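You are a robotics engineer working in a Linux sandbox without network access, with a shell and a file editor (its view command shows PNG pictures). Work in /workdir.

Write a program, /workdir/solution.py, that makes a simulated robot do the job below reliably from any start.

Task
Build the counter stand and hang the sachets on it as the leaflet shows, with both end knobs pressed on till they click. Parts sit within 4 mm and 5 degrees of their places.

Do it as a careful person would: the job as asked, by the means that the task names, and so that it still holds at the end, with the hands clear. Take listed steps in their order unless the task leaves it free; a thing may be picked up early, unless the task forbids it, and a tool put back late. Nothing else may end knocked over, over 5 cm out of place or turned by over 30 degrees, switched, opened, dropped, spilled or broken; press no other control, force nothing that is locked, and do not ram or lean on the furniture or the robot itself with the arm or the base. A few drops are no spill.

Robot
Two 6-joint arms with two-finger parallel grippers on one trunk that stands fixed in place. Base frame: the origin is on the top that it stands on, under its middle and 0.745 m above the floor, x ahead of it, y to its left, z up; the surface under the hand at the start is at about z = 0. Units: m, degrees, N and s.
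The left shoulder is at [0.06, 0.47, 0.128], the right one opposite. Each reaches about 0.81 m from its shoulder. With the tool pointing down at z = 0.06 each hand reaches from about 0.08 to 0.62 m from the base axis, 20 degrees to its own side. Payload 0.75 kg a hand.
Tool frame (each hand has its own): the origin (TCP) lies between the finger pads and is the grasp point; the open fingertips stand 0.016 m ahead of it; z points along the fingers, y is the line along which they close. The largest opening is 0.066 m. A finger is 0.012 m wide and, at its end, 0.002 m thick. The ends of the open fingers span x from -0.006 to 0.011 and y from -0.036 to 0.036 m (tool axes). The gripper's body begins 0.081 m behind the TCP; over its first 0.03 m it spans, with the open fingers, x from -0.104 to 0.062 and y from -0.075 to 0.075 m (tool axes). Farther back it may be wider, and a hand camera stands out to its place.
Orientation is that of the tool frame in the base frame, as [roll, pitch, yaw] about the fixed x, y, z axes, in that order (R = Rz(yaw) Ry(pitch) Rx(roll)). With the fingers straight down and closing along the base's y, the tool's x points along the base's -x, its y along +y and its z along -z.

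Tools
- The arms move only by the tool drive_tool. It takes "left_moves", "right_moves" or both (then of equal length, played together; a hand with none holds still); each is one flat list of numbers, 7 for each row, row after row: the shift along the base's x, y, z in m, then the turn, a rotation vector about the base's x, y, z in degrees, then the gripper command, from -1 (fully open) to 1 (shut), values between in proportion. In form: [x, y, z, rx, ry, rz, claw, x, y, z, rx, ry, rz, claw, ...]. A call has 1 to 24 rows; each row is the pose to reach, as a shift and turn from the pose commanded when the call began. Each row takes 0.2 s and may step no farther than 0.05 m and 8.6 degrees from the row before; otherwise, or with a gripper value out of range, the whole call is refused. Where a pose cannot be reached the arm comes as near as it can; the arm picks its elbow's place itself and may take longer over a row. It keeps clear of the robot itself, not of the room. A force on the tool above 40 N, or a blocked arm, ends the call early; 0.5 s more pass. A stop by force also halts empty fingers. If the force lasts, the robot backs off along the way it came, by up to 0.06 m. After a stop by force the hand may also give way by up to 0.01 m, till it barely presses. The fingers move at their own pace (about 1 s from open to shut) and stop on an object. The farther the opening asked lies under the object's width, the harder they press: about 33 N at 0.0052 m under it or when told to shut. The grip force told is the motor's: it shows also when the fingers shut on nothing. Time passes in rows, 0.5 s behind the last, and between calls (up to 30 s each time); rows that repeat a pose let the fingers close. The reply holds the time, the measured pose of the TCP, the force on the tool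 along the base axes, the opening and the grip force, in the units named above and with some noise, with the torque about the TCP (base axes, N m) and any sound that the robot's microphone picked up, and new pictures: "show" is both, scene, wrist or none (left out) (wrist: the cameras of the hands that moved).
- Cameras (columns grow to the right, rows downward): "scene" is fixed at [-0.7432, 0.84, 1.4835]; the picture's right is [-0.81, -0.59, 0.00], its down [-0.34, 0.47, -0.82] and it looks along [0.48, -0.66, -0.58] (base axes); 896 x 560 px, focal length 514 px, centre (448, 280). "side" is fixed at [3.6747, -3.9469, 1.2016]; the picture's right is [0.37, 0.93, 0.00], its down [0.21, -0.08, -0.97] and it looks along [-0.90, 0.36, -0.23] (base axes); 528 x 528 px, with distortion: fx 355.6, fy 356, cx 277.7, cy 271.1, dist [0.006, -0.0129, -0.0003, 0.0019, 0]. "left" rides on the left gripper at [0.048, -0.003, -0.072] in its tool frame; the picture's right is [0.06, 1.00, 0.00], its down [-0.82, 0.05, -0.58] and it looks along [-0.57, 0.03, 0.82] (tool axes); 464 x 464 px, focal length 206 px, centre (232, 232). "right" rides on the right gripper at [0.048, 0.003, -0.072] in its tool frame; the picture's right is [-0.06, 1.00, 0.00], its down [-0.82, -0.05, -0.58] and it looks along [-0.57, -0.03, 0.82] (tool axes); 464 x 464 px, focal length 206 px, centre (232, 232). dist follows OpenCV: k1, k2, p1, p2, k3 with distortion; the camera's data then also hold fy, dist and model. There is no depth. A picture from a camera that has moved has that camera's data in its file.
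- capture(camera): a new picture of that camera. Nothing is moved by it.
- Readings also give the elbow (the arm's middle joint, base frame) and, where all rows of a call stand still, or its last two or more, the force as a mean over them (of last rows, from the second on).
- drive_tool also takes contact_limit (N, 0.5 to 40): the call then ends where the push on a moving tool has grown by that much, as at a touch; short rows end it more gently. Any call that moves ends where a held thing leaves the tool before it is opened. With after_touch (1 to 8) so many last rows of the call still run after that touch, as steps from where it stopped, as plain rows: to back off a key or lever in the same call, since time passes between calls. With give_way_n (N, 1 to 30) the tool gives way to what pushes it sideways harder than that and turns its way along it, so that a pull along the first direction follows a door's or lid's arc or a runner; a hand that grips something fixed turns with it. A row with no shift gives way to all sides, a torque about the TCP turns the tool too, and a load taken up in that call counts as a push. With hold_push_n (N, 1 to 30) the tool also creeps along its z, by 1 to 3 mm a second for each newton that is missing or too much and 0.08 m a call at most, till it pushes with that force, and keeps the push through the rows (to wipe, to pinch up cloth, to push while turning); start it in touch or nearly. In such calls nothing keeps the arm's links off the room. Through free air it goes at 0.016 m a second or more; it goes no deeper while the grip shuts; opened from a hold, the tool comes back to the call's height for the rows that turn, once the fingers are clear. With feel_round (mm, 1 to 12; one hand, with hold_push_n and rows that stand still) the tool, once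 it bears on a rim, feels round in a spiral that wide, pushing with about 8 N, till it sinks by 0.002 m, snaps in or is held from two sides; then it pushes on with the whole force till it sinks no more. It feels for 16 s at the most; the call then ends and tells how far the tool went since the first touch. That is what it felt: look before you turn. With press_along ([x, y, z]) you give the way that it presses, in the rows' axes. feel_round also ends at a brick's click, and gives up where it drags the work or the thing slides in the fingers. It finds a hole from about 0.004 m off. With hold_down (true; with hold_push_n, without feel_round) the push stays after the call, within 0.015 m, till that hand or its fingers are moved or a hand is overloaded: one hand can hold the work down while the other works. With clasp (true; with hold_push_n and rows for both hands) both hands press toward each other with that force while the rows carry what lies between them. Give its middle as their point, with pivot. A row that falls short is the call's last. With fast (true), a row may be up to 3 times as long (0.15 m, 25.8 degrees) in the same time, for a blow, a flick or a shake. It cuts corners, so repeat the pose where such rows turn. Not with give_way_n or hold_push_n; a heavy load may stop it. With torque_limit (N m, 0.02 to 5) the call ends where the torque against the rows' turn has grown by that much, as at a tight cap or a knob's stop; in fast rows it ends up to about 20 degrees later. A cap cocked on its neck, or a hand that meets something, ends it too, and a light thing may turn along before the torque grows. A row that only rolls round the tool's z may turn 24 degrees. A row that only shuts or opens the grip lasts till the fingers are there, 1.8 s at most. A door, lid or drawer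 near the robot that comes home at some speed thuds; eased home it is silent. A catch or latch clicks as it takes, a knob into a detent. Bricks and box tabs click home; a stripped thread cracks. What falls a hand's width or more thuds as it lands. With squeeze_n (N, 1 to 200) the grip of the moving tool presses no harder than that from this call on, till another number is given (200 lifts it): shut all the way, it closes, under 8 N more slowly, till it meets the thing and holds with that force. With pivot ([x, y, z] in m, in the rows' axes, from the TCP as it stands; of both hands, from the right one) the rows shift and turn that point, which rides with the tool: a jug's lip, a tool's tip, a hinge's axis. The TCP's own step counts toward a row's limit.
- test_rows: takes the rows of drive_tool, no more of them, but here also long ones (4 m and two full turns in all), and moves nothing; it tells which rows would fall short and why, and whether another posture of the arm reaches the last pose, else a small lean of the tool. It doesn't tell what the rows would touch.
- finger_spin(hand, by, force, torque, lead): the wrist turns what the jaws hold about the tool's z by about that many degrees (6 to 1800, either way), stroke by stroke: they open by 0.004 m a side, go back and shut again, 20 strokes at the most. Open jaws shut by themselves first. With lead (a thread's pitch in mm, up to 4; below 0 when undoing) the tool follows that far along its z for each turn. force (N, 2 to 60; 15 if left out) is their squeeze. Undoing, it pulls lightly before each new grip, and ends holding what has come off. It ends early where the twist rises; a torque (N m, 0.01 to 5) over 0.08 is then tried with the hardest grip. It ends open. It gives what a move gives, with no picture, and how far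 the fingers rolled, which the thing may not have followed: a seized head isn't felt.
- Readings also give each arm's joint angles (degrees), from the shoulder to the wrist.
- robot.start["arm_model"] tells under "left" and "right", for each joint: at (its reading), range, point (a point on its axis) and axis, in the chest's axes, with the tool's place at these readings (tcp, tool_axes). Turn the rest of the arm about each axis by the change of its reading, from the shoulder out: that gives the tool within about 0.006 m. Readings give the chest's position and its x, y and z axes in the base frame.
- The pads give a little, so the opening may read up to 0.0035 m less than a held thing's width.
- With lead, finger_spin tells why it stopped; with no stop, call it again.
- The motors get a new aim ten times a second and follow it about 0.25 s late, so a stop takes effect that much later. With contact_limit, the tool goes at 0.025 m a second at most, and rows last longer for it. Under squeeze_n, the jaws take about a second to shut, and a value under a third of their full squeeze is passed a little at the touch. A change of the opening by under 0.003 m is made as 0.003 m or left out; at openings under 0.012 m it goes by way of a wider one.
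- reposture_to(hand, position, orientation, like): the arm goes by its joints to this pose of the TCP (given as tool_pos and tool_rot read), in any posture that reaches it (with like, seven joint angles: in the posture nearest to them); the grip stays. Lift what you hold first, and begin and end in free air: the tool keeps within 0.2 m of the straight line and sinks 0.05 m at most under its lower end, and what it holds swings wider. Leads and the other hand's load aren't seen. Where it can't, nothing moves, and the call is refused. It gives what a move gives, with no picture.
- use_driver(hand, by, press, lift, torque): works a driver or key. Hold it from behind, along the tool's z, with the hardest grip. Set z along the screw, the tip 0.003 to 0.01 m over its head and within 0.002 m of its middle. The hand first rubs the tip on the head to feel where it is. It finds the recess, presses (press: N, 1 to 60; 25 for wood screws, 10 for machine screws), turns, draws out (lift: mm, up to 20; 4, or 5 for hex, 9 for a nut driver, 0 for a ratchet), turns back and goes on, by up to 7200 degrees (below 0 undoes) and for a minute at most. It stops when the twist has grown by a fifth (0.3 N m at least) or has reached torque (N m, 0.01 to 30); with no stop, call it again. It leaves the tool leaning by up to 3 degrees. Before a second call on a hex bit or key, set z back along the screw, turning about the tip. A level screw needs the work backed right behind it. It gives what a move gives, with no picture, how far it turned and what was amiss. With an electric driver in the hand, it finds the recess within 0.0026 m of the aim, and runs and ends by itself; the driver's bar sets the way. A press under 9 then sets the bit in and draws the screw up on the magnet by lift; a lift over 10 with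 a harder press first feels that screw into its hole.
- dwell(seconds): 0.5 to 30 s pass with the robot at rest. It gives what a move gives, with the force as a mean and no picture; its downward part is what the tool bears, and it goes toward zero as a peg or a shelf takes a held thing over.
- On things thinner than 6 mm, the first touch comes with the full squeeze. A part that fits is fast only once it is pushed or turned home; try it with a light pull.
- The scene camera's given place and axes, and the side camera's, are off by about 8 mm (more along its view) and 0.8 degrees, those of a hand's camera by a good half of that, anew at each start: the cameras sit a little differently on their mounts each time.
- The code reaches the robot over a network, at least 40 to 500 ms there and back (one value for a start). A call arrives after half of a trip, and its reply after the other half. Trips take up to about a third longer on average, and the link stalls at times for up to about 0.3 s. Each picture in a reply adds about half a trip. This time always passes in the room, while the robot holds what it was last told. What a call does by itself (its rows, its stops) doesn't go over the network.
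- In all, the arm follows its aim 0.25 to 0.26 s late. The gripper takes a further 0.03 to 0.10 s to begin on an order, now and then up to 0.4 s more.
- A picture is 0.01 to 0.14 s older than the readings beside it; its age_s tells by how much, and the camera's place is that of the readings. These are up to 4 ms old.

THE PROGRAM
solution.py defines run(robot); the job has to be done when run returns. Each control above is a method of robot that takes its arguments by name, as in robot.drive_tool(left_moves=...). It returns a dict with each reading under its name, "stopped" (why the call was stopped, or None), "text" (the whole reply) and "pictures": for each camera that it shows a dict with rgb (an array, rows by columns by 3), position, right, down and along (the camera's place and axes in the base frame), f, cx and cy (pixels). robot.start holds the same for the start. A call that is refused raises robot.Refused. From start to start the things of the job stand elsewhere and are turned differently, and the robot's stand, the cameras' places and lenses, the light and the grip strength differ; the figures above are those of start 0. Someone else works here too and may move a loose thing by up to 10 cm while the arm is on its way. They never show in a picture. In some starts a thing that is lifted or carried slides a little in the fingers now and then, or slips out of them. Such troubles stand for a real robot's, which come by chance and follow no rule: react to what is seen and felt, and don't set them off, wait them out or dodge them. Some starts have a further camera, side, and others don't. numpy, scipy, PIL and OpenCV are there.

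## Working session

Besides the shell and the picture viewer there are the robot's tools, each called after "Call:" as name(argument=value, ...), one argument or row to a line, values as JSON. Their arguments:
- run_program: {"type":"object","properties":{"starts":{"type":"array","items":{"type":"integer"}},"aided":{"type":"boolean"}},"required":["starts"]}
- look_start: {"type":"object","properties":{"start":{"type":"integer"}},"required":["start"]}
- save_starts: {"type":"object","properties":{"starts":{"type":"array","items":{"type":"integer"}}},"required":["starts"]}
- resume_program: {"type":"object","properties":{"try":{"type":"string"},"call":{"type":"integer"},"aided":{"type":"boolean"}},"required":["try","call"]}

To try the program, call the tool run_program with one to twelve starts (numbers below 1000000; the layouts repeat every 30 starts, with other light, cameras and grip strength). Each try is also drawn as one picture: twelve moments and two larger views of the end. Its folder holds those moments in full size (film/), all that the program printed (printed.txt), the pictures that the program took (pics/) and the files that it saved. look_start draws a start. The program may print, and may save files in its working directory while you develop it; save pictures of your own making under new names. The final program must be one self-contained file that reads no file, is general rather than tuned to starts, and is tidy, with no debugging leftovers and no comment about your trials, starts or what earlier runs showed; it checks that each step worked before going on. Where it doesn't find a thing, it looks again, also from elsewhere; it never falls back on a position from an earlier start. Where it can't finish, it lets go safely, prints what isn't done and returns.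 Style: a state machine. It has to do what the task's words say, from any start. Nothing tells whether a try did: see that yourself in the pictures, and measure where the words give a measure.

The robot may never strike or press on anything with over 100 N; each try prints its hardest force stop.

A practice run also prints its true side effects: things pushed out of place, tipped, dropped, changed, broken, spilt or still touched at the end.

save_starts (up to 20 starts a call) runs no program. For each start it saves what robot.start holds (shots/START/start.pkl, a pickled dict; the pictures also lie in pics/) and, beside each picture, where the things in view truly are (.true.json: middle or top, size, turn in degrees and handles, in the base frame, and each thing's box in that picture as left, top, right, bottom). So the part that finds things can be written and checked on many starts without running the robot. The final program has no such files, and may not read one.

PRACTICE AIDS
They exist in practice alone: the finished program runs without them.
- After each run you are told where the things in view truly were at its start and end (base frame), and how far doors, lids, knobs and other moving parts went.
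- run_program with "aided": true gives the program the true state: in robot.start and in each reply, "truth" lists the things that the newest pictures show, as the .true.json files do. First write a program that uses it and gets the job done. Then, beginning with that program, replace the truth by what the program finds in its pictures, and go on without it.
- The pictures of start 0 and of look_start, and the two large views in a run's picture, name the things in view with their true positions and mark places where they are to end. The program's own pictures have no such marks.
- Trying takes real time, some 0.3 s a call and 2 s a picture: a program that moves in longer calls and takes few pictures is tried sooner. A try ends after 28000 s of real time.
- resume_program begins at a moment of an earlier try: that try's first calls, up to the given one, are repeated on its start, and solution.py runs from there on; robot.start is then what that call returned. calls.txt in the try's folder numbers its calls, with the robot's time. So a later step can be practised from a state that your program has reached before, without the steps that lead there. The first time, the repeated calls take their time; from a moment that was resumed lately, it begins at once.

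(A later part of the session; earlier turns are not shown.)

```bash
cd /workdir; cat src/80_job.py
```

```text
# ----------------------------------------------------------------------------
# The job, as a state machine: each state does one thing and returns the next.
# ----------------------------------------------------------------------------
FOOT_DRAG, FOOT_LIFT = 9.0, 6.0                 # N at the pin while the foot is swung
SHOVE_PRESS = 4.0                               # N on a sachet that is dragged
KNOB_PUSHES = ((10, 0), (16, 0), (21, 0), (25, 0), (28, 3), (32, 5), (36, 6), (39, 5))     # N down and sideways, till the knob clicks
DOME_GAP, DOME_BACK = 12 * MM, 17 * MM          # the fingertips' gap on a knob's dome, and how far that is behind their grasp
TRIALS = [radius * MM * np.array([math.cos(2.4 * k), math.sin(2.4 * k)])       # how far aside each trial on a pin is made
          for k, radius in enumerate((0, 0, 1.5, 1.8, 2, 2.3))]
SWEEP = [np.array([x, y, 0]) for x in (0.16, 0.36) for y in (-0.42, -0.22, -0.05, 0.05, 0.22, 0.42)]
SWEEP += [np.array([0.02, y, 0]) for y in (-0.2, 0.2)]
SLIDES = np.array([-25, -12, 12, 25]) * MM      # by which a sachet that is seen edge on may be moved and still seem in place
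TALLEST = 0.14      # of the loose things; the hands stay over it while one is lost


def levelled(T, about):
    """A pose that is nearly upright, set quite upright about a point of the thing."""
    return turned(T, swing(T[:3, 2], EZ), apply(T, about)) if T[2, 2] > math.cos(4 * DEG) else T


def gripping(arm, grasp):
    return max(grasp.width - 4.5 * MM, 0.8 * MM) < arm.width < grasp.width + 3 * MM


def covers_hole(arm):
    """Whether the fingers pinch a sachet so near its hole that the peg would meet them."""
    hole = apply(arm.grip, SACHET_HOLE_Z * EZ)
    return (norm((FINGER_BALLS[:, :3] - hole)[:, ::2]) - FINGER_BALLS[:, 3]).min() < PEG_RADIUS + 1.5 * MM


class Job:
    MOST_TROUBLES = 25

    def __init__(self, robot):
        self.rig = Rig(robot)
        self.arms, self.bench = self.rig.arms, Bench(self.rig)
        self.planner, self.places = Planner(self.bench), leaflet()
        self.carry = self.seat = self.swing = None
        self.watched, self.unchecked, self.doubts = False, False, []
        self.troubles = self.setbacks = self.swings = self.corrections = 0

    def run(self, state):
        while state:
            try:
                state = state()
            except Trouble as trouble:
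                self.note(trouble)
                state = self.recover if self.troubles < self.MOST_TROUBLES else self.finish

    def note(self, trouble):
        print("Trouble:", trouble)
        self.troubles += 1

    # Moves.
    def travel(self, hand, onward, opening):
        """Takes a hand, clear of everything, to the start of a joint path; the other hand makes way if need be."""
        arm, other = self.arms[hand], self.arms[other_hand(hand)]
        width = arm.width if arm.held else max(opening, arm.width)
        for making_way in (False, True):
            if making_way:
                self.rest(other.hand)
            cloud = arm_cloud(other, other.q, other.width)
            if Room(arm, [cloud]).gaps(onward, width, True).min() > 0.02:
                route = self.bench.room(hand, extra=[cloud]).route(arm.q, onward[0], width, making_way)
                if route is not None:
                    return self.run_route(arm, route, opening)
        raise Trouble("no clear way was found for the %s hand" % hand)

    def run_route(self, arm, route, opening):
        arm.opening = opening
        rows = [paced({arm.hand: part}, STEADY if clearance < 0.025 else 0.03 if arm.held else FAST)[arm.hand] for part, clearance in route]
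        self.rig.follow({arm.hand: np.vstack(rows)})
        if arm.adrift:
            self.rig.synchronise(arm.hand)
        if arm.held:
            arm.held.T = arm.tool @ arm.grip

    def rest(self, hand):
        arm, other = self.arms[hand], self.arms[other_hand(hand)]
        if np.abs(arm.q - rest_joints(arm)).max() > 2 * DEG:
            route = self.bench.room(hand, extra=[arm_cloud(other, other.q, other.width)]).route(arm.q, rest_joints(arm), arm.width)
            if route is None:
                raise Trouble("the %s hand finds no clear way back" % hand)
            self.run_route(arm, route, arm.opening)

    def approach(self, hand, opening, *poses):
        """Travels to the first of the tool poses, with the way through the others free of the other arm."""
        self.travel(hand, self.arms[hand].line(*poses), opening)

    def watch(self, hand, target, points, extra=(), screens=(), floor=0.0, **wishes):
        """Brings a hand's camera to see the points; tells whether it could."""
        arm, other = self.arms[hand], self.arms[other_hand(hand)]
        room = self.bench.room(hand, extra=[arm_cloud(other, other.q, other.width), *extra], floor=floor)
        for goal in self.planner.vantage(hand, target, points, room, screens, **wishes):
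            route = room.route(arm.q, goal, arm.width, thorough=False)
            if route is not None:
                self.run_route(arm, route, arm.opening)
                return True
        return False

    def take(self, hand, thing, grasp, stance, onward=()):
        """Brings a hand down on a thing, steering by its camera, and closes it; gives the tool pose aimed at."""
        arm, rig = self.arms[hand], self.rig
        tips = apply(grasp.G, (FINGER_X, 0, FINGER_TIP - 8 * MM))
        self.bench.views = []
        self.approach(hand, grasp.opening, shifted(stance @ grasp.G, HOVER * EZ), stance @ grasp.G, *onward)
        for rise, reach in ((0.025, 1.3), (0, 0.5)):
            view = self.bench.look(hand)
            thing.T, expected = levelled(thing.T, thing.shape.middle), thing.middle
            slides = SLIDES if rise and thing.shape is SACHET and thing.upright else ()
            seen = self.bench.sight(thing, [view], loose_freedom(thing.shape, reach, 0.3), slides=slides)
            thing.lost = not seen or norm(thing.middle - expected) > 11 * MM
            SHOT(self, [view], apply(thing.T, tips))  #dev
            if thing.lost:
                raise Trouble("the %s is not where it was" % thing)
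            thing.T = spun_like(thing.shape, thing.T, stance)
            goal = shifted(levelled(thing.T, tips) @ grasp.G, rise * EZ)
            rig.move(hand, shifted(goal, (arm.tool[2, 3] - goal[2, 3]) * 0.7 * EZ), goal)
        rig.settle(hand, goal, np.zeros(3), 1.2 * MM)
        if gap(arm.tool, goal)[0] > 4.5 * MM:
            self.planner.failures += [self.carry] * 2 * bool(self.carry)
            rig.move(hand, shifted(arm.tool, HOVER * EZ))
            raise Trouble("the %s hand does not get to the %s" % (hand, thing))
        rig.set_fingers(hand, 0.0, grasp.squeeze)
        LOG("grip", arm.width / MM, grasp.width / MM, (arm.tool[:3, 3] - goal[:3, 3]) / MM)  #dev
        if not gripping(arm, grasp):
            thing.lost = True
            rig.set_fingers(hand, grasp.opening)
            rig.move(hand, shifted(arm.tool, HOVER * EZ))
            raise Trouble("the fingers did not close on the %s" % thing)
        return goal

    def draw_off(self):
        """Takes the held thing off the pins or the peg, if it is on them; tells whether it was."""
        arm, place = self.arms[self.carry.hand], self.carry.place
        arm.held.T = arm.tool @ arm.grip
        way = place.way_out(arm.held) if place else []
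        if way:
            here = place.miss(arm.held).mean(0) * (place.along == 0, 0, 1)
            self.rig.move(arm.hand, *[shifted(arm.tool, place.seat()[:3, :3] @ (shift - here)) for shift in way], speed=CREEP, free=False)
        return bool(way)

    def let_go(self, back=None):
        """Opens the hand and draws it back, the usual way for its grasp or by a given shift."""
        arm = self.arms[self.carry.hand]
        back = HOVER * (arm.tool @ arm.grip)[:3, :3] @ arm.grasp.back if back is None else back
        arm.held = None
        self.rig.set_fingers(arm.hand, arm.grasp.opening)
        self.rig.move(arm.hand, shifted(arm.tool, back), speed=SLOW * 1.5)

    # Looks.
    def stand(self):
        return [place.thing for place in self.places if place.thing and place.shape not in (SACHET, KNOB)]

    def vacant(self):
        """The vacant places of the first step that is not done."""
        vacant = [place for place in self.places if place.thing is None]
        return [place for place in vacant if place.step == vacant[0].step]

    def sense(self, reach=0.3):
        """Looks with both hands at the carried thing and at what is to bear it; a knob is all but hidden by the fingers."""
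        hand, thing, place = self.carry.hand, self.carry.thing, self.carry.place
        target, held = apply(place.seat(), place.holes.mean(0)), self.arms[hand].held
        supports = [support.thing for support in place.supports if support.shape is not FOOT]
        for reach in (reach, 1.2, 2.5):
            views = [self.bench.look(h) for h in (hand, other_hand(hand))[:1 + self.watched]]
            seen = self.bench.align(views, self.stand(), supports + [thing] * (not held), target, reach)
            SHOT(self, views, target)  #dev
            if seen - {thing} and (thing in seen or thing.shape is KNOB):
                return
        if not seen - {thing}:
            self.doubts = [self.foot().middle]
            raise Trouble("the stand is not seen where it was")
        thing.lost = not held
        raise Trouble("the %s is not seen %s" % (thing, "in the hand" if held else "on the stand"))

    def observe(self, anew):
        """Brings the free hand to see the held thing and its place, if `anew` from another side than before, and looks."""
        _, hand, thing, grasp, _, goal, place = self.carry
        arm, other, final = self.arms[hand], self.arms[other_hand(hand)], goal @ inv(self.arms[hand].grip)
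        way = arm.line(arm.tool, final, shifted(final, HOVER * goal[:3, :3] @ grasp.back))
        holes = sorted(apply(place.seat() @ pose(place.poised), place.holes), key=lambda hole: norm(hole - SHOULDER[other.hand]))
        own, former = (holes[0] - (looker.tool @ looker.model.mount())[:3, 3] for looker in (arm, other))
        self.watched = self.watch(
            other.hand, 0.8 * holes[0] + 0.2 * holes[-1], np.vstack([hole + 12 * MM * SPHERE for hole in holes[:1] + holes]),
            [arm_cloud(arm, way[::3], grasp.opening)],
            hand_planes(arm.tool, arm.width) + [planes for seen in self.bench.present() if seen is not thing for planes in seen.planes()],
            unlike=[unit(own), unit(own * (1, 1, 0)), *[unit(former), unit(former * (1, 1, 0))] * anew])
        self.sense(1.0)
        self.sense(0.6)

    def aim(self, seat, shift):
        """The tool pose that has the held thing at a shift from its seat."""
        arm = self.arms[self.carry.hand]
        return arm.bias @ spun_like(arm.held.shape, seat @ pose(shift), arm.held.T) @ inv(arm.grip)

    def look_over(self, spots):
        """Views of the spots from high up, each from another side than those before."""
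        views = []
        for k, spot in enumerate(spots):
            hands = sorted(HANDS, key=lambda hand: norm(spot - SHOULDER[hand]) + 0.12 * (hand == HANDS[k % 2]))
            sights = [unit(spot - view.eye) for view in self.bench.views + views if norm((spot - view.eye)[:2]) < 0.3]
            points = spot + 0.08 * SPHERE * (1, 1, 0)
            screens = [planes for thing in self.stand() for planes in thing.planes()]
            for hand in hands:
                if self.watch(hand, spot, points, screens=screens, floor=TALLEST, unlike=sights[-4:], distance=0.3, pitch=60 * DEG):
                    views.append(self.bench.look(hand))
                    break
        return views

    # States.
    def survey(self):
        self.bench.survey()
        return self.choose

    def choose(self):
        """Decides what is next: to look for a thing, to check the work, or to go on with the first step that is not done."""
        vacant, self.carry, self.setbacks = self.vacant(), None, 0
        if self.doubts or self.sought():
            return self.search
        if self.unchecked and all(place.shape is not SACHET for place in vacant):
            return self.inspect
        if not any(place.takes(thing) and not thing.lost for place in vacant for thing in self.bench.loose(self.places)):
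            return self.finish
        if vacant[0].shape is FOOT:
            return self.clear_way
        move = self.planner.next_move(self.places, vacant)
        if isinstance(move, Shove):
            return functools.partial(self.shove, move)
        self.carry = move
        return self.pick

    def sought(self):
        """The lost things that are worth another search; those that are needed now are worth more."""
        return [thing for thing in self.bench.things
                if thing.lost and thing.searches < 2 + 2 * any(place.takes(thing) for place in self.vacant())]

    def search(self):
        """Looks around where things went missing or went wrong, and the next time all over the bench."""
        bench, sought = self.bench, self.sought()
        near = self.doubts + [thing.middle for thing in sought if not thing.searches]
        spots = [point * (1, 1, 0) + 0.04 * axis_rot(2, k * math.pi / 2) @ EX for point in near[:2] for k in range(4)]
        self.doubts = []
        for thing in sought:
            thing.searches += 1
        views = self.look_over(spots or SWEEP)
        bench.review(views, bench.loose(self.places[1:] if len(self.stand()) == 1 else self.places))
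        for place, thing in itertools.product(self.vacant(), sought):
            if thing.lost and place.takes(thing) and place.shape is not FOOT and not place.thing:
                thing.T = place.seat()
                thing.lost = not bench.sight(thing, best_views(thing, views), loose_freedom(thing.shape, 1.5, 0.5), least=0.4)
                if not thing.lost and place.holds(thing) and place.shape is not KNOB:
                    place.admit(thing)
        SHOT(self, views, np.zeros(3))  #dev
        return self.choose

    def foot(self):
        return next(thing for thing in self.bench.things if thing.shape is FOOT)

    def clear_way(self):
        """Plans how the heavy foot is walked round to face the robot, and stands aside what is in its way."""
        foot, planner = self.foot(), self.planner
        yaw = yaw_of(foot.T[:3, 0])
        astray = max(abs(foot.T[0, 3] - STAND_X) / 0.03, abs(wrap(math.pi - yaw)) / (9 * DEG))
        if astray > 1 + 0.25 * max(self.swings - 3, 0):
            walks = planner.walks(foot)
            self.swing = cheapest(planner.swing(foot, walk) for walk in walks if walk.cost < walks[0].cost + 1.5)
            walk = self.swing or walks[0]
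            swept, later = ([Thing(FOOT, foot.colour, T) for T in poses] for poses in (walk.path, walk.later))
            others = [thing for thing in self.bench.loose(self.places) if thing is not foot]
            for thing in sorted(others, key=lambda thing: -thing.middle[2]):
                if (covered([thing]) & covered(swept, 0.008)).any():
                    self.carry = planner.parking(thing, keep_out=covered(swept + later, 0.04))
                    if self.carry:
                        return self.pick
            if self.swing:
                return self.walk
            if astray > 2:
                pins = np.vstack([apply(T, box([0], [walk.y], (0.04, 0.08, 0.12))) for T in walk.path[:4]])
                self.carry = planner.clearing(pins, others, covered(swept + later, 0.07))
                if self.carry:
                    return self.pick
        foot.T, self.places[0].thing = flat_pose(*foot.T[:2, 3], 0, yaw), foot
        return self.choose

    def walk(self):
        """Swings one end of the foot by its pin, easing its weight."""
        foot, rig, (_, _, path, _, hand, grasp) = self.foot(), self.rig, self.swing
        arm = self.arms[hand]
        self.swings += 1
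        grip = inv(path[0]) @ self.take(hand, foot, grasp, path[0], path[1:] @ grasp.G)
        try:
            rig.drag(hand, path @ grip, FOOT_DRAG, FOOT_LIFT)
        except Trouble as trouble:
            self.note(trouble)
            rig.bumps = []
        foot.T, foot.lost = path[norm((path @ grip - arm.tool)[:, :3, 3]).argmin()], True
        rig.set_fingers(hand, grasp.opening)
        rig.move(hand, shifted(arm.tool, HOVER * EZ), speed=STEADY)
        view = self.bench.look(hand)
        foot.lost = not self.bench.sight(foot, [view], freedom(5 * MM, 2 * MM, 0.3 * DEG, 2.5 * DEG))
        SHOT(self, [view], foot.middle)  #dev
        LOG("foot", foot.T[:2, 3] / MM, yaw_of(foot.T[:3, 0]) / DEG, "planned", path[-1][:2, 3] / MM, yaw_of(path[-1][:3, 0]) / DEG)  #dev
        return self.choose

    def shove(self, plan):
        """Moves a thing out of a tight spot with the fingertips; where it has got to is then looked for."""
        _, hand, thing, (entry, start, end, away), press, goal = plan
        thing.shoves += 1
        self.bench.views = []
        self.approach(hand, SHOVE_GAP, entry, start, end, away)
        self.rig.move(hand, start, free=False)
        thing.T, thing.lost = goal, True
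        self.rig.drag(hand, np.array([blend(start, end, share) for share in np.linspace(0, 1, 8)]), 1 + 2 * press, -SHOVE_PRESS * press)
        SHOT(self, [self.bench.look(hand)], thing.middle)  #dev
        self.rig.move(hand, away, free=False)
        return self.choose

    def pick(self):
        _, hand, thing, grasp, stance, _, place = self.carry
        arm = self.arms[hand]
        goal = self.take(hand, thing, grasp, stance)
        arm.held, arm.grasp, self.rig.clicks = thing, grasp, 0
        arm.grip = shifted(inv(grasp.G), (inv(arm.tool) @ goal)[:3, 3] * (1, 0, 1))
        if not self.draw_off():
            self.rig.move(hand, shifted(arm.tool, HOVER * EZ), speed=STEADY)
        seen = self.bench.measure_grip(arm)
        if not gripping(arm, grasp):
            raise Trouble("the %s did not stay in the hand" % thing)
        if not seen and thing.misgrips < 2 and goal[2, 3] < TALLEST:
            self.rig.move(hand, goal, free=False)
            self.let_go(HOVER * EZ)
            thing.T, thing.lost, thing.misgrips = stance, True, thing.misgrips + 1
            raise Trouble("the %s does not sit in the hand as it should" % thing)
        return self.bring if place else self.park

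    def park(self):
        """Sets the held thing down on the bench."""
        hand, goal = self.carry.hand, self.carry.goal
        arm, thing = self.arms[hand], self.carry.thing
        self.approach(hand, 0.0, shifted(goal, HOVER * EZ) @ inv(arm.grip), goal @ inv(arm.grip))
        self.bench.measure_grip(arm)
        self.rig.move(hand, shifted(goal, 8 * MM * EZ) @ inv(arm.grip))
        self.rig.move(hand, shifted(goal, -3 * MM * EZ) @ inv(arm.grip), speed=CREEP, free=False)
        thing.T, thing.parked = arm.tool @ arm.grip, thing.parked + 1
        LOG("parked at", thing.T[:3, 3] / MM)  #dev
        thing.T[2, 3] = goal[2, 3]
        self.let_go()
        view = self.bench.look(hand)
        thing.lost = not self.bench.sight(thing, [view], loose_freedom(thing.shape, 1.0, 0.4))
        SHOT(self, [view], thing.middle)  #dev
        return self.choose

    def bring(self):
        """Carries the thing to just before its place, and the other hand to where it sees both."""
        hand, place = self.carry.hand, self.carry.place
        arm, seat = self.arms[hand], place.seat()
        final = self.carry.goal @ inv(arm.grip)
        self.approach(hand, 0.0, shifted(final, apply(seat, place.ready) - self.carry.goal[:3, 3]), final)
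        for arm in self.arms.values():
            arm.bias = np.eye(4)
        self.observe(anew=self.setbacks > 0)
        return self.engage

    def engage(self):
        """Lines the holes up with the pins or the peg and tries them on, a little aside if they bear on the tips."""
        hand, thing, place = self.carry.hand, self.carry.thing, self.carry.place
        for attempt, step in enumerate(TRIALS):
            aside = np.insert(step, place.along, 0)
            for _ in range(4 if attempt < 2 else 2):
                self.rig.move(hand, self.aim(place.seat(), place.poised + aside))
                self.sense()
                miss = place.miss(thing, place.poised + aside)
                LOG("poised", miss / MM, angle(thing.T[:3, 2], EZ) / DEG)  #dev
                if norm(np.delete(miss, place.along, 1)).max() < place.play and np.abs(miss[:, place.along]).max() < 2.5 * MM:
                    break
            if thing.shape is SACHET and covers_hole(self.arms[hand]):
                self.setbacks += 1
                raise Trouble("the fingers cover the hole of the %s" % thing)
            self.seat = place.seat() @ pose(aside)
            for stage in place.entry:
                self.rig.move(hand, *[self.aim(self.seat, shift) for shift in stage], speed=CREEP, free=False)
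                self.sense()
                miss = place.miss(thing, stage[-1])
                LOG("entry", miss / MM, angle(thing.T[:3, 2], EZ) / DEG)  #dev
                if miss[:, place.along].max() > 3.5 * MM or norm(np.delete(miss, place.along, 1)).max() > 5 * MM:
                    break
            else:
                return self.press if thing.shape is KNOB else self.release if underhand(thing.shape, self.carry.grasp) else self.lower
            self.draw_off()
            if attempt in (1, 3):
                self.observe(anew=True)
            else:
                self.sense(1.2)
        raise Trouble("the %s does not go on" % thing)

    def lower(self):
        """Runs the thing home."""
        hand, thing, place = self.carry.hand, self.carry.thing, self.carry.place
        way = place.onward
        for _ in range(3):
            self.rig.move(hand, *[self.aim(self.seat, shift) for shift in way], speed=CREEP, free=False)
            self.sense()
            miss = place.miss(thing)[:, place.along]
            LOG("home", place.miss(thing) / MM, angle(thing.T[:3, 2], EZ) / DEG)  #dev
            if np.abs(miss).max() < {SACHET: 1.2, POST: 5}.get(thing.shape, 3) * MM:
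                break
            way = [way[-1] - 0.6 * np.clip(miss.mean(), -3 * MM, 3 * MM) * np.eye(3)[place.along]]
        if norm(place.miss(thing)).max() > 7 * MM:
            raise Trouble("the %s does not go home" % thing)
        return self.release

    def press(self):
        """Sets the fingertips on the knob's dome and presses harder and harder, and sways it if it jams, till it clicks."""
        arm, rig = self.arms[self.carry.hand], self.rig
        touch = arm.tool @ pose(-DOME_BACK * EZ)
        self.let_go(-(DOME_BACK + 6 * MM) * touch[:3, 2])
        if not rig.clicks:
            rig.set_fingers(arm.hand, DOME_GAP)
            rig.move(arm.hand, touch, speed=CREEP, free=False)
            rest = arm.q
            try:
                for force, sway in itertools.takewhile(lambda _: not rig.clicks, KNOB_PUSHES):
                    rig.push(arm.hand, rest, -force * EZ, sway)
                    LOG("push", force, sway, np.array(_S["reply"][arm.hand + "_contact_force"]), (arm.tool - arm.model.tool(rest))[:3, 3] / MM, arm.width / MM)  #dev
                SHOT(self, [self.bench.look(h) for h in HANDS], self.carry.thing.middle)  #dev
                rig.push(arm.hand, rest, np.zeros(3))
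            except Trouble:
                rig.bumps = []
            rig.set_fingers(arm.hand, arm.grasp.opening)
        rig.move(arm.hand, shifted(arm.tool, 0.7 * HOVER * EZ), speed=SLOW * 1.5)
        if not rig.clicks:
            raise Trouble("the knob does not click")
        return self.check

    def release(self):
        thing = self.carry.thing
        self.let_go()
        if underhand(thing.shape, self.carry.grasp):
            thing.T = spun_like(thing.shape, self.carry.place.seat(), thing.T)
        return self.check

    def check(self):
        """Looks whether the thing sits in its place."""
        thing, place = self.carry.thing, self.carry.place
        if thing.shape is not KNOB:
            self.sense(1.5)
            LOG("left", place.miss(thing) / MM, gap(spun_like(thing.shape, place.seat(), thing.T), thing.T)[1] / DEG)  #dev
            if not place.holds(thing):
                self.sense(1.0)
                self.corrections += 1
                if not place.holds(thing) and (self.corrections < 8 or norm(place.miss(thing)).max() > 8 * MM):
                    raise Trouble("the %s does not sit in its place" % thing)
        place.admit(thing)
        self.unchecked = thing.shape is SACHET or not self.vacant()
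        return self.choose

    def inspect(self):
        """Looks at the front of the stand with both hands; the place of a sachet that is gone or astray is vacant again."""
        hung = [place for place in self.places if place.thing and place.shape is SACHET]
        row = hung[-len(PEG_YS):]
        self.unchecked = False
        row.sort(key=lambda place: -place.thing.middle[1])
        for hand, near in zip(HANDS, (row[:2], row[2:])):
            holes = np.array([apply(place.thing.T, place.holes[0]) for place in near])
            screens = [planes for thing in self.stand() for planes in thing.planes()]
            if not self.watch(hand, holes.mean(0), np.vstack([hole + 15 * MM * SPHERE for hole in holes]), screens=screens,
                              unlike=[EX], pitch=45 * DEG):
                continue
            for reach in (1.0, 0.6):
                view = self.bench.look(hand)
                seen = self.bench.align([view], self.stand(), [place.thing for place in near], holes.mean(0), reach)
                SHOT(self, [view], holes.mean(0))  #dev
            for place in near:
                LOG("inspect", place, place.thing in seen, place.miss(place.thing) / MM, gap(spun_like(SACHET, place.seat(), place.thing.T), place.thing.T)[1] / DEG)  #dev
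                thing = place.thing
                thing.lost = thing not in seen and paint_match(thing, thing.T, [view], self.bench.present()) < 0.15
                if thing.lost or not place.holds(thing) and self.vacant() and self.corrections < 8:
                    print("The %s is not in its place any more." % thing)
                    place.thing, self.corrections = None, self.corrections + 1
        return self.choose

    def recover(self):
        """Goes on after a trouble: with what the hand still holds, or else from a new look at the bench."""
        carry, self.setbacks = self.carry, self.setbacks + 1
        self.planner.failures += [carry] * bool(carry)
        self.doubts, self.rig.bumps = self.doubts + self.rig.bumps, []
        arm = self.arms[carry.hand] if carry else None
        if arm and arm.held and arm.width < arm.grasp.width and not gripping(arm, arm.grasp):
            arm.held.T, arm.held.lost, arm.held = arm.tool @ arm.grip, True, None
        for empty in self.arms.values():
            if not empty.held and empty.opening == 0:
                self.rig.set_fingers(empty.hand, empty.width + 15 * MM)
        if not (arm and arm.held):
            return self.choose
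        if arm.held.shape is KNOB and self.rig.clicks and carry.place and carry.place.way_out(arm.held):
            return self.release
        self.draw_off()
        if not self.bench.measure_grip(arm) or self.setbacks > 1:
            self.carry = self.planner.parking(arm.held) or carry._replace(goal=carry.stance, place=None)
        return self.bring if self.carry.place else self.park

    def finish(self):
        """Sets down what is still held, takes the hands clear and tells what is not done."""
        for hand, arm in self.arms.items():
            try:
                if arm.held:
                    self.draw_off()
                    self.carry = self.planner.parking(arm.held) or self.carry._replace(goal=self.carry.stance, place=None)
                    self.park()
                self.rest(hand)
            except Trouble as trouble:
                self.note(trouble)
        undone = [str(place) for place in self.places if place.thing is None]
        print("Not done: " + "; ".join(undone) if undone else "The stand is built.")


def run(robot):
    job = Job(robot)
    job.run(job.survey)
```

```bash
cd /workdir; cat src/30_motion.py src/62_grasps.py
```

```text
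# ----------------------------------------------------------------------------
# Motion.  Paths are rows of read joints.  The joints sag and stick, so the
# commands lead the path by what gravity and friction will take away.
# ----------------------------------------------------------------------------
class Trouble(Exception):
    """A step did not come off; the state machine looks again and goes on from what it sees."""


ROW_SHIFT, ROW_TURN, ROWS_PER_CALL = 0.05, 8.6 * DEG, 24
WIDEST = 0.066
FAST, STEADY, SLOW, CREEP = 0.04, 0.02, 0.008, 0.003      # metres a row


def divided(path, step=1.5 * DEG):
    """The same joint path with points no farther apart than `step`."""
    path = np.asarray(path, float)
    parts = [np.linspace(a, b, int(np.abs(b - a).max() / step) + 2)[1:] for a, b in zip(path, path[1:])]
    return np.vstack([path[:1]] + parts)


def strides(hand, path):
    """The tool's shift and turn from each point of a joint path to the next."""
    T = fk(hand, np.asarray(path))
    cos = (np.sum(T[1:, :3, :3] * T[:-1, :3, :3], (1, 2)) - 1) / 2
    return norm(np.diff(T[:, :3, 3], axis=0)), np.arccos(np.clip(cos, -1, 1))


def paced(paths, speed):
    """Joint paths cut into equally many rows that start and end gently."""
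    paths = {hand: divided(path) for hand, path in paths.items()}
    effort = {}
    for hand, path in paths.items():
        shift, turn = strides(hand, path)
        turn = np.maximum(turn, 0.7 * np.abs(np.diff(path, axis=0)).max(1))
        effort[hand] = np.r_[0, np.cumsum(np.maximum(shift / speed, turn / min(7 * DEG, 6 * speed)) + 1e-9)]
    rows = np.arange(math.ceil(max(e[-1] for e in effort.values()) + (1.2 if speed > SLOW else 0))) + 0.5
    share = np.cumsum(np.minimum(np.minimum(rows, rows[::-1]) + 0.3, 1.8 if speed > SLOW else 0.5))
    return {hand: np.column_stack([np.interp(share / share[-1] * effort[hand][-1], effort[hand], joint)
                                   for joint in path.T]) for hand, path in paths.items()}


class Arm:
    """One arm: its model, its latest readings, what it was last told and what it holds."""
    SAG = np.array([0.18, 0.18, 0.155, 0.9, 0.7, 3.0]) * DEG       # per N m
    FRICTION = np.array([0.19, 0.23, 0.14, 0.24, 0.22, 0.24]) * DEG
    FRICTION_PER_LOAD = np.array([0, 0.084, 0.097, 0, 0, 0]) * DEG

    def __init__(self, hand, start):
        self.hand = hand
        self.model = ArmModel(hand, inv(read_tool(start, hand)) @ read_camera(start["pictures"][hand]))
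        self.read(start)
        self.opening = self.width
        self.held = self.grasp = self.grip = None       # the thing in the fingers, how, and its pose in the tool frame
        self.bias = np.eye(4)                   # takes poses on the stand to this arm's own reckoning
        self.trim = np.zeros((3, 6))            # learnt leads for joints that go back, rest and go forth
        self.way = np.zeros(6, int)
        self.command, self.adrift = self.lead(self.q, self.way), True

    def read(self, reply):
        self.q = ik(self.hand, read_tool(reply, self.hand))
        self.width = reply[self.hand + "_width"]

    @property
    def tool(self):
        return self.model.tool(self.q)

    def lead(self, q, way):
        """The command under which joints that move the given ways (-1, 0, 1) come to rest at q."""
        torque = gravity_torque(self.hand, q, self.held.shape.mass if self.held else 0.0)
        friction = self.FRICTION + self.FRICTION_PER_LOAD * np.abs(torque)
        return q - self.SAG * torque + way * friction + self.trim[way + 1, np.arange(6)]

    def commands(self, rows):
        """Commands for the rows of a path, and for coming to rest at its end."""
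        reached, commands, self.way = self.q, [], np.zeros(6, int)
        for q in rows:
            moves = np.abs(q - reached) > 0.04 * DEG
            self.way, reached = np.where(moves, np.sign(q - reached), self.way).astype(int), np.where(moves, q, reached)
            commands.append(self.lead(q, self.way))
        return np.array(commands + commands[-1:] * 2 + [self.lead(rows[-1], 0 * self.way)])

    def learn(self, goal):
        """Trims the leads by what a move through free air has missed its goal."""
        miss = goal - self.q
        self.adrift |= np.abs(miss).max() > 1.5 * DEG
        if np.abs(miss).max() > 3 * DEG:
            return
        lesson = 0.8 * np.clip(miss, -0.6 * DEG, 0.6 * DEG) - 0.6 * np.clip(miss, -0.2 * DEG, 0.2 * DEG)
        for side in (-1, 1):
            self.trim[side + 1] += lesson * np.abs(self.way) * (0.7 + 0.3 * side * self.way)
        self.trim = np.clip(self.trim, -0.6 * DEG, 0.6 * DEG)
        self.trim[1] = (self.trim[0] + self.trim[2]) / 2

    def line(self, *poses):
        """Joint path along straight lines through true tool poses."""
        steps = [poses[0]]
        for a, b in zip(poses, poses[1:]):
            distance, turn = gap(a, b)
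            steps += [blend(a, b, s) for s in np.linspace(0, 1, int(max(distance / 0.01, turn / (3 * DEG))) + 2)[1:]]
        path = self.model.joints(np.array(steps))
        if not np.all((path > JOINT_LOW - 3 * DEG) & (path < JOINT_HIGH + 3 * DEG)):
            raise Trouble("a move of the %s hand is out of reach" % self.hand)
        return path


class Rig:
    """The robot's controls, with both arms' state kept up to date."""

    def __init__(self, robot):
        self.robot = robot
        self.arms = {hand: Arm(hand, robot.start) for hand in HANDS}
        self.clicks, self.bumps = 0, []     # how many were heard; where moves were stopped

    def call(self, name, **arguments):
        try:
            reply = getattr(self.robot, name)(**arguments)
        except self.robot.Refused as refusal:
            raise Trouble("%s was refused: %s" % (name, refusal))
        for hand, arm in self.arms.items():
            if hand + "_tool_pos" in reply:
                arm.read(reply)
        self.clicks += any("snap" in line or "click" in line for line in reply["text"].splitlines() if line.startswith("heard"))
        return reply

    def play(self, commands, show="none", **options):
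        """Sends equally long joint commands as rows, in as many calls as they need."""
        commands = {hand: np.vstack([self.arms[hand].command, c]) for hand, c in commands.items()}
        pieces = np.max([np.maximum(shift / ROW_SHIFT, turn / ROW_TURN) for shift, turn in
                         (strides(hand, c) for hand, c in commands.items())], 0) // 0.97 + 1
        at = np.concatenate([i + np.arange(1, n + 1) / n for i, n in enumerate(pieces)])
        calls = np.array_split(at, math.ceil(len(at) / ROWS_PER_CALL))
        for part in calls:
            moves = {}
            for hand, c in commands.items():
                arm = self.arms[hand]
                rows = np.column_stack([np.interp(part, np.arange(len(c)), joint) for joint in c.T])
                begin, poses = fk(hand, arm.command), fk(hand, rows)
                turns = rotvec(poses[:, :3, :3] @ begin[:3, :3].T) / DEG
                claw = np.full(len(rows), np.clip(1 - 2 * arm.opening / WIDEST, -1, 1))
                moves[hand + "_moves"] = np.column_stack([poses[:, :3, 3] - begin[:3, 3], turns, claw]).ravel().tolist()
                arm.command = rows[-1]
            reply = self.call("drive_tool", **moves, **options, show=show if part is calls[-1] else "none")
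            if reply["stopped"]:
                for hand in commands:
                    arm = self.arms[hand]
                    arm.command, arm.adrift = arm.q, True
                    self.bumps += [] if arm.held else [arm.tool[:3, 3]]
                raise Trouble("the move was stopped: %s" % reply["stopped"])
        return reply

    def follow(self, rows, free=True, **options):
        """Runs paced rows; `free` says that nothing is meant to be touched on the way."""
        reply = self.play({hand: self.arms[hand].commands(r) for hand, r in rows.items()}, **options)
        if free:
            for hand, r in rows.items():
                self.arms[hand].learn(r[-1])
        return reply

    def move(self, hand, *poses, speed=SLOW, free=True):
        """Moves in straight lines through true tool poses."""
        arm = self.arms[hand]
        return self.follow(paced({hand: arm.line(arm.tool, *poses)}, speed), free)

    def settle(self, hand, goal, point, tolerance):
        """Nudges the hand until a point that rides with it (tool frame) is where the goal has it."""
        for _ in range(3):
            if norm(apply(self.arms[hand].tool, point) - apply(goal, point)).max() > tolerance:
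                self.move(hand, goal)

    def set_fingers(self, hand, opening, squeeze=200):
        """Opens or shuts the fingers with the arm at rest."""
        self.arms[hand].opening = opening
        return self.play({hand: [self.arms[hand].command] * 3}, squeeze_n=squeeze)

    def push(self, hand, rest, force, sway=0.0):
        """Comes to press with a force (N, base axes) on what the hand touches at the joints `rest`, then sways it in a spiral."""
        arm, turns = self.arms[hand], np.linspace(0, 1, 17)[:1 + 16 * (sway > 0), None]
        forces = force + sway * np.sqrt(turns) * (np.cos(4 * math.pi * turns) * EX + np.sin(4 * math.pi * turns) * EY)
        torques = [push_torque(hand, rest, force) for force in forces]
        commands = [arm.lead(rest, np.int32(np.sign(torque) * (np.abs(torque) > 0.3))) + arm.SAG * torque for torque in torques]
        rising = [arm.command + share * (commands[0] - arm.command) for share in (0.3, 0.6, 0.8, 1)]
        return self.play({hand: rising + commands + commands[:1]})

    def drag(self, hand, tools, pull, lift):
        """Runs slowly through true tool poses against a load that takes `pull` along the way and `lift` upward."""
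        arm = self.arms[hand]
        rows = paced({hand: arm.model.joints(tools)}, 4 * MM)[hand]
        forces = pull * unit(np.gradient(arm.model.tool(rows)[:, :3, 3], axis=0)) + lift * EZ
        commands = arm.commands(rows)
        commands[:len(rows)] += [arm.SAG * push_torque(hand, q, force) for q, force in zip(rows, forces)]
        return self.play({hand: np.vstack([np.linspace(arm.command, commands[0], 4)[1:-1], commands])})

    def synchronise(self, hand):
        """Commands the present pose outright, so that what the arm was last told is known."""
        arm = self.arms[hand]
        arm.trim[:] = 0
        command = arm.lead(arm.q, 0 * arm.way)
        T = fk(hand, command)
        self.call("reposture_to", hand=hand, position=T[:3, 3].tolist(),
                  orientation=Rotation.from_matrix(T[:3, :3]).as_euler("xyz", degrees=True).tolist())
        arm.command, arm.adrift = command, False
# ----------------------------------------------------------------------------
# Grasps (tool poses in the thing's frame) and the places that the leaflet shows.
# ----------------------------------------------------------------------------
Grasp = namedtuple("Grasp", "G width opening squeeze lying back cost")
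HOVER = 0.05        # how far over a grasp the hand stops to look, and how far it lifts or backs off


def pinches(shape, leans, tip, width, spare, yaws=(0,), rolls=(0, 180), squeeze=200, lying=False):
    """Grasps with the fingertips' middle at tip(sin, cos of the lean), in mm along the yaw and up."""
    grasps = []
    for yaw, lean, roll in itertools.product(np.radians(yaws), np.radians(leans), np.radians(rolls)):
        ahead, up = tip(math.sin(lean), math.cos(lean))
        R = hand_axes(yaw, lean, roll)
        G = pose(axis_rot(2, yaw) @ (ahead, 0, up) * MM - R @ (FINGER_X, 0, FINGER_TIP), R)
        body = cKDTree(shape.cloud).query(apply(G, BODY_BALLS[:, :3]))[0] - BODY_BALLS[:, 3]
        if body.min() > 3 * MM:
            grasps.append(Grasp(G, width * MM, min((width + spare) * MM, WIDEST), squeeze, lying,
                                -R[:, 2] if lying else EZ, 0.0 if lying else 1.5 * lean ** 2))
    return grasps


STANDING_GRASPS = {
    FOOT: pinches(FOOT, (0, 15, 28, 40), lambda s, c: (9 * s, 16.5 + 5 * s), 9, 22,
                  [side * yaw for side in (1, -1) for yaw in range(60, 121, 15)]),
    POST: pinches(POST, (0, 15, 28, 40), lambda s, c: (11 * s, 108.5 + 5 * s), 9, 20),
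    RAIL: pinches(RAIL, (0, 15, 28, 40), lambda s, c: (5 * s, 1.5 + 5 * s), 30, 10, (90, -90)),
    HEADER: pinches(HEADER, (0, 15, 28, 40, 50), lambda s, c: (12 * s, 34), 3, 20, (90,)),
    SACHET: pinches(SACHET, (0, 12, 24, 35, 45), lambda s, c: (7 * s - 16, 67 + 3 * s), 3, 11, (90,)),
    KNOB: [grasp._replace(cost=8 * grasp.cost) for grasp in pinches(KNOB, (0, 7, 15, 30), lambda s, c: (6 * s, 3.5 + 5 * s), 20, 16)]}
LYING_GRASPS = {        # those off the middle or leaning aside are for things in tight spots
    POST: [grasp._replace(cost=abs(along - 62) / 40 + abs(yaw) / 25) for along in (62, 30, 84) for yaw in (0, 15, -15, 26, -26)
           for grasp in pinches(POST, (45, 60, 75, 90, 115)[along > 80:],
                                lambda s, c: (12 - 0.28 * abs(yaw) - (3 if yaw else 5) * abs(c), along - 10 * c),
                                17.4, 18 - abs(yaw) / 5, [yaw], lying=True)],
    HEADER: [grasp for yaw in (0, 25, -25, 45, -45)
             for grasp in pinches(HEADER, [90], lambda s, c: (-3 - abs(yaw) / 7, 4), 8, 10, [yaw], (90, -90), lying=True)],
    SACHET: [grasp._replace(cost=abs(along - 30) / 10 + abs(yaw) / 6) for along in (30, 44) for yaw in (0, 7, -7)
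             for grasp in pinches(SACHET, (45, 55, 70, 90, 115), lambda s, c: (7.5 - 0.3 * abs(yaw) - 5 * abs(c), along - 6 * c),
                                  44, 22 - abs(yaw), [yaw], squeeze=6, lying=True)],
    KNOB: [grasp._replace(cost=abs(yaw) / 10) for yaw in (0, 14, -14)
           for grasp in pinches(KNOB, (45, 60, 90, 115), lambda s, c: (8 - 0.25 * abs(yaw) - 5 * abs(c), 2.5 + 5 * s), 20, 16, [yaw], lying=True)]}


def grasps_of(shape, T):
    return (STANDING_GRASPS if T[2, 2] > math.cos(40 * DEG) else LYING_GRASPS).get(shape, [])


def underhand(shape, grasp):
    """Whether a finger is under the thing when that is upright, so that it is let go once it is on its pins."""
    return shape is HEADER and grasp.lying


def stances(shape, T):
    """The poses in which a thing is just the same; when it lies, its x points down."""
    if T[2, 2] > math.cos(40 * DEG):
        count = shape.symmetry or 24
        return T @ pose(R=axis_rot(2, np.arange(count) * 2 * math.pi / count))
    if shape.symmetry == ROUND:
        return pose(T[:3, 3], frame(T[:3, 2], -EZ))[None]
    return (T @ flat_pose(0, 0, 0, math.pi * (T[2, 0] > 0 and shape.symmetry == 2)))[None]


def spun_like(shape, T, like):
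    """Of the poses in which a thing is just the same, the one nearest to another."""
    if shape.symmetry == ROUND:
        return pose(T[:3, 3], frame(T[:3, 2], like[:3, 0]))
    return T @ flat_pose(0, 0, 0, math.pi * (T[:3, 1] @ like[:3, 1] < 0 and shape.symmetry == 2))


class Place:
    """Where a thing belongs.  Its way in is given as shifts from the seat: ready, poised, the stages of the entry, onward."""

    def __init__(self, step, shape, colour, y=0.0):
        self.step, self.shape, self.colour, self.y, self.thing = step, shape, colour, y, None

    def __str__(self):
        return "step %d, %s %s" % (self.step, self.colour, self.shape.kind)

    def takes(self, thing):
        return (thing.shape, thing.colour) == (self.shape, self.colour)

    def miss(self, thing, shift=np.zeros(3)):
        """How far each hole of a thing is from where a shift from the seat has it, in the seat's axes."""
        seat = self.seat()
        there = spun_like(self.shape, seat @ pose(shift), thing.T)
        return (apply(thing.T, self.holes) - apply(there, self.holes)) @ seat[:3, :3]

    def holds(self, thing):
        """Whether the thing sits here well enough."""
        seat = self.seat()
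        miss, turn = np.abs(self.miss(thing)).max(0), gap(spun_like(self.shape, seat, thing.T), thing.T)[1]
        return miss[self.along] < (7 if self.shape is POST else 3.2) * MM and miss.max() < 7 * MM and turn < 4.2 * DEG

    def admit(self, thing):
        """Takes a thing for placed; a post or a knob is hard to see well, but can only rest at the seat's height."""
        seat = self.seat()
        self.thing, thing.T = thing, seat if self.shape is KNOB else spun_like(self.shape, thing.T, seat)
        if self.shape is POST:
            thing.T[2, 3] = seat[2, 3]

    def way_out(self, thing):
        """The shifts from the seat by which a thing leaves; none if it is not on the pins or the peg."""
        miss, way = self.miss(thing).mean(0), [self.ready, self.poised, *itertools.chain(*self.entry), *self.onward[:-1]]
        near = norm(np.delete(miss, self.along)) < 14 * MM and miss[self.along] > -20 * MM and thing.upright
        return [shift for shift in way[::-1] if near and shift[self.along] > miss[self.along] - MM]


class PinPlace(Place):
    """On one or two pins, given as (place below, tip of its pin); the seat is `depth` under the tips."""
    along, play = 2, 1.0 * MM       # the axis of the way in, and how well the holes are to be lined up across it

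    def __init__(self, step, shape, colour, pins, depth):
        super().__init__(step, shape, colour, np.mean([below.y + tip[1] for below, tip in pins]))
        self.pins, self.supports = pins, list(dict.fromkeys(below for below, _ in pins))
        self.holes = np.array([(0, below.y + tip[1] - self.y, 0) for below, tip in pins])
        self.ready, self.poised = (depth + 14 * MM) * EZ, (depth + 4 * MM) * EZ
        self.entry = [[(depth - sunk) * EZ] for sunk in (7 * MM, 15 * MM) if sunk < depth - 5 * MM] or [[1.5 * MM * EZ]]
        self.onward = [-1.5 * MM * EZ]
        self.depth = depth

    def seat(self):
        tips = np.array([apply(below.thing.T, tip) for below, tip in self.pins])
        yaw = yaw_of(tips[-1] - tips[0]) - math.pi / 2 if len(tips) > 1 else 0.0
        return flat_pose(*tips.mean(0) - self.depth * EZ, yaw)


class PegPlace(Place):
    """On a peg of a rail."""
    OUT, SLACK = 32 * MM, HOLE_RADIUS - PEG_RADIUS
    along, play = 0, 1.6 * MM

    def __init__(self, step, colour, rail, y):
        super().__init__(step, SACHET, colour, y)
        self.supports, self.holes = [rail], np.array([SACHET_HOLE_Z * EZ])
        self.ready, self.poised, *way = [np.array([x - self.OUT, 0, z - PEG_Z + self.SLACK]) for x, z in np.array(
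            [(80, 12.5), (68, 12.5), (62, 12), (55, 8.5), (49, 5.8), (45, 5.5), (32, 5.5), (32, 2)]) * MM]
        self.entry, self.onward = [way[:2], way[2:4]], way[4:]

    def seat(self):
        rail = self.supports[0].thing.T
        hole = apply(rail, (self.OUT, self.y, PEG_Z)) - self.SLACK * EZ
        return flat_pose(*hole - SACHET_HOLE_Z * EZ, yaw_of(rail[:3, 0]))


def leaflet():
    """The places in the leaflet's order.  Seen from the front, the stand's y runs to the right."""
    foot, pin = Place(1, FOOT, "grey"), POST_TOP - POST_SHOULDER
    black = [PinPlace(2, POST, "black", [(foot, (0, y, FOOT_PIN_TOP))], FOOT_PIN_TOP - FOOT_TOP) for y in (-PIN_Y, PIN_Y)]
    lower = PinPlace(3, RAIL, "red", [(post, POST_TOP * EZ) for post in black], pin)
    tips = [(0, y, pin) for y in (-PIN_Y, PIN_Y)]       # of the pins that stand out of a rail
    chrome = [PinPlace(5, POST, "chrome", [(lower, tip)], pin - RAIL_TOP) for tip in tips]
    upper = PinPlace(6, RAIL, "red", [(post, POST_TOP * EZ) for post in chrome], pin)
    header = PinPlace(8, HEADER, "yellow", [(upper, tip) for tip in tips], pin - RAIL_TOP)
    row = ("orange", "green", "blue", "purple")
    return [foot, *black, lower, *[PegPlace(4, colour, lower, y) for colour, y in zip(row, PEG_YS)],
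            *chrome, upper, *[PegPlace(7, colour, upper, y) for colour, y in zip(row[::-1], PEG_YS)],
            header, *[PinPlace(9, KNOB, "gold", [(header, tip - RAIL_TOP * EZ)], pin - RAIL_TOP - HEADER_BAR_TOP) for tip in tips]]
```

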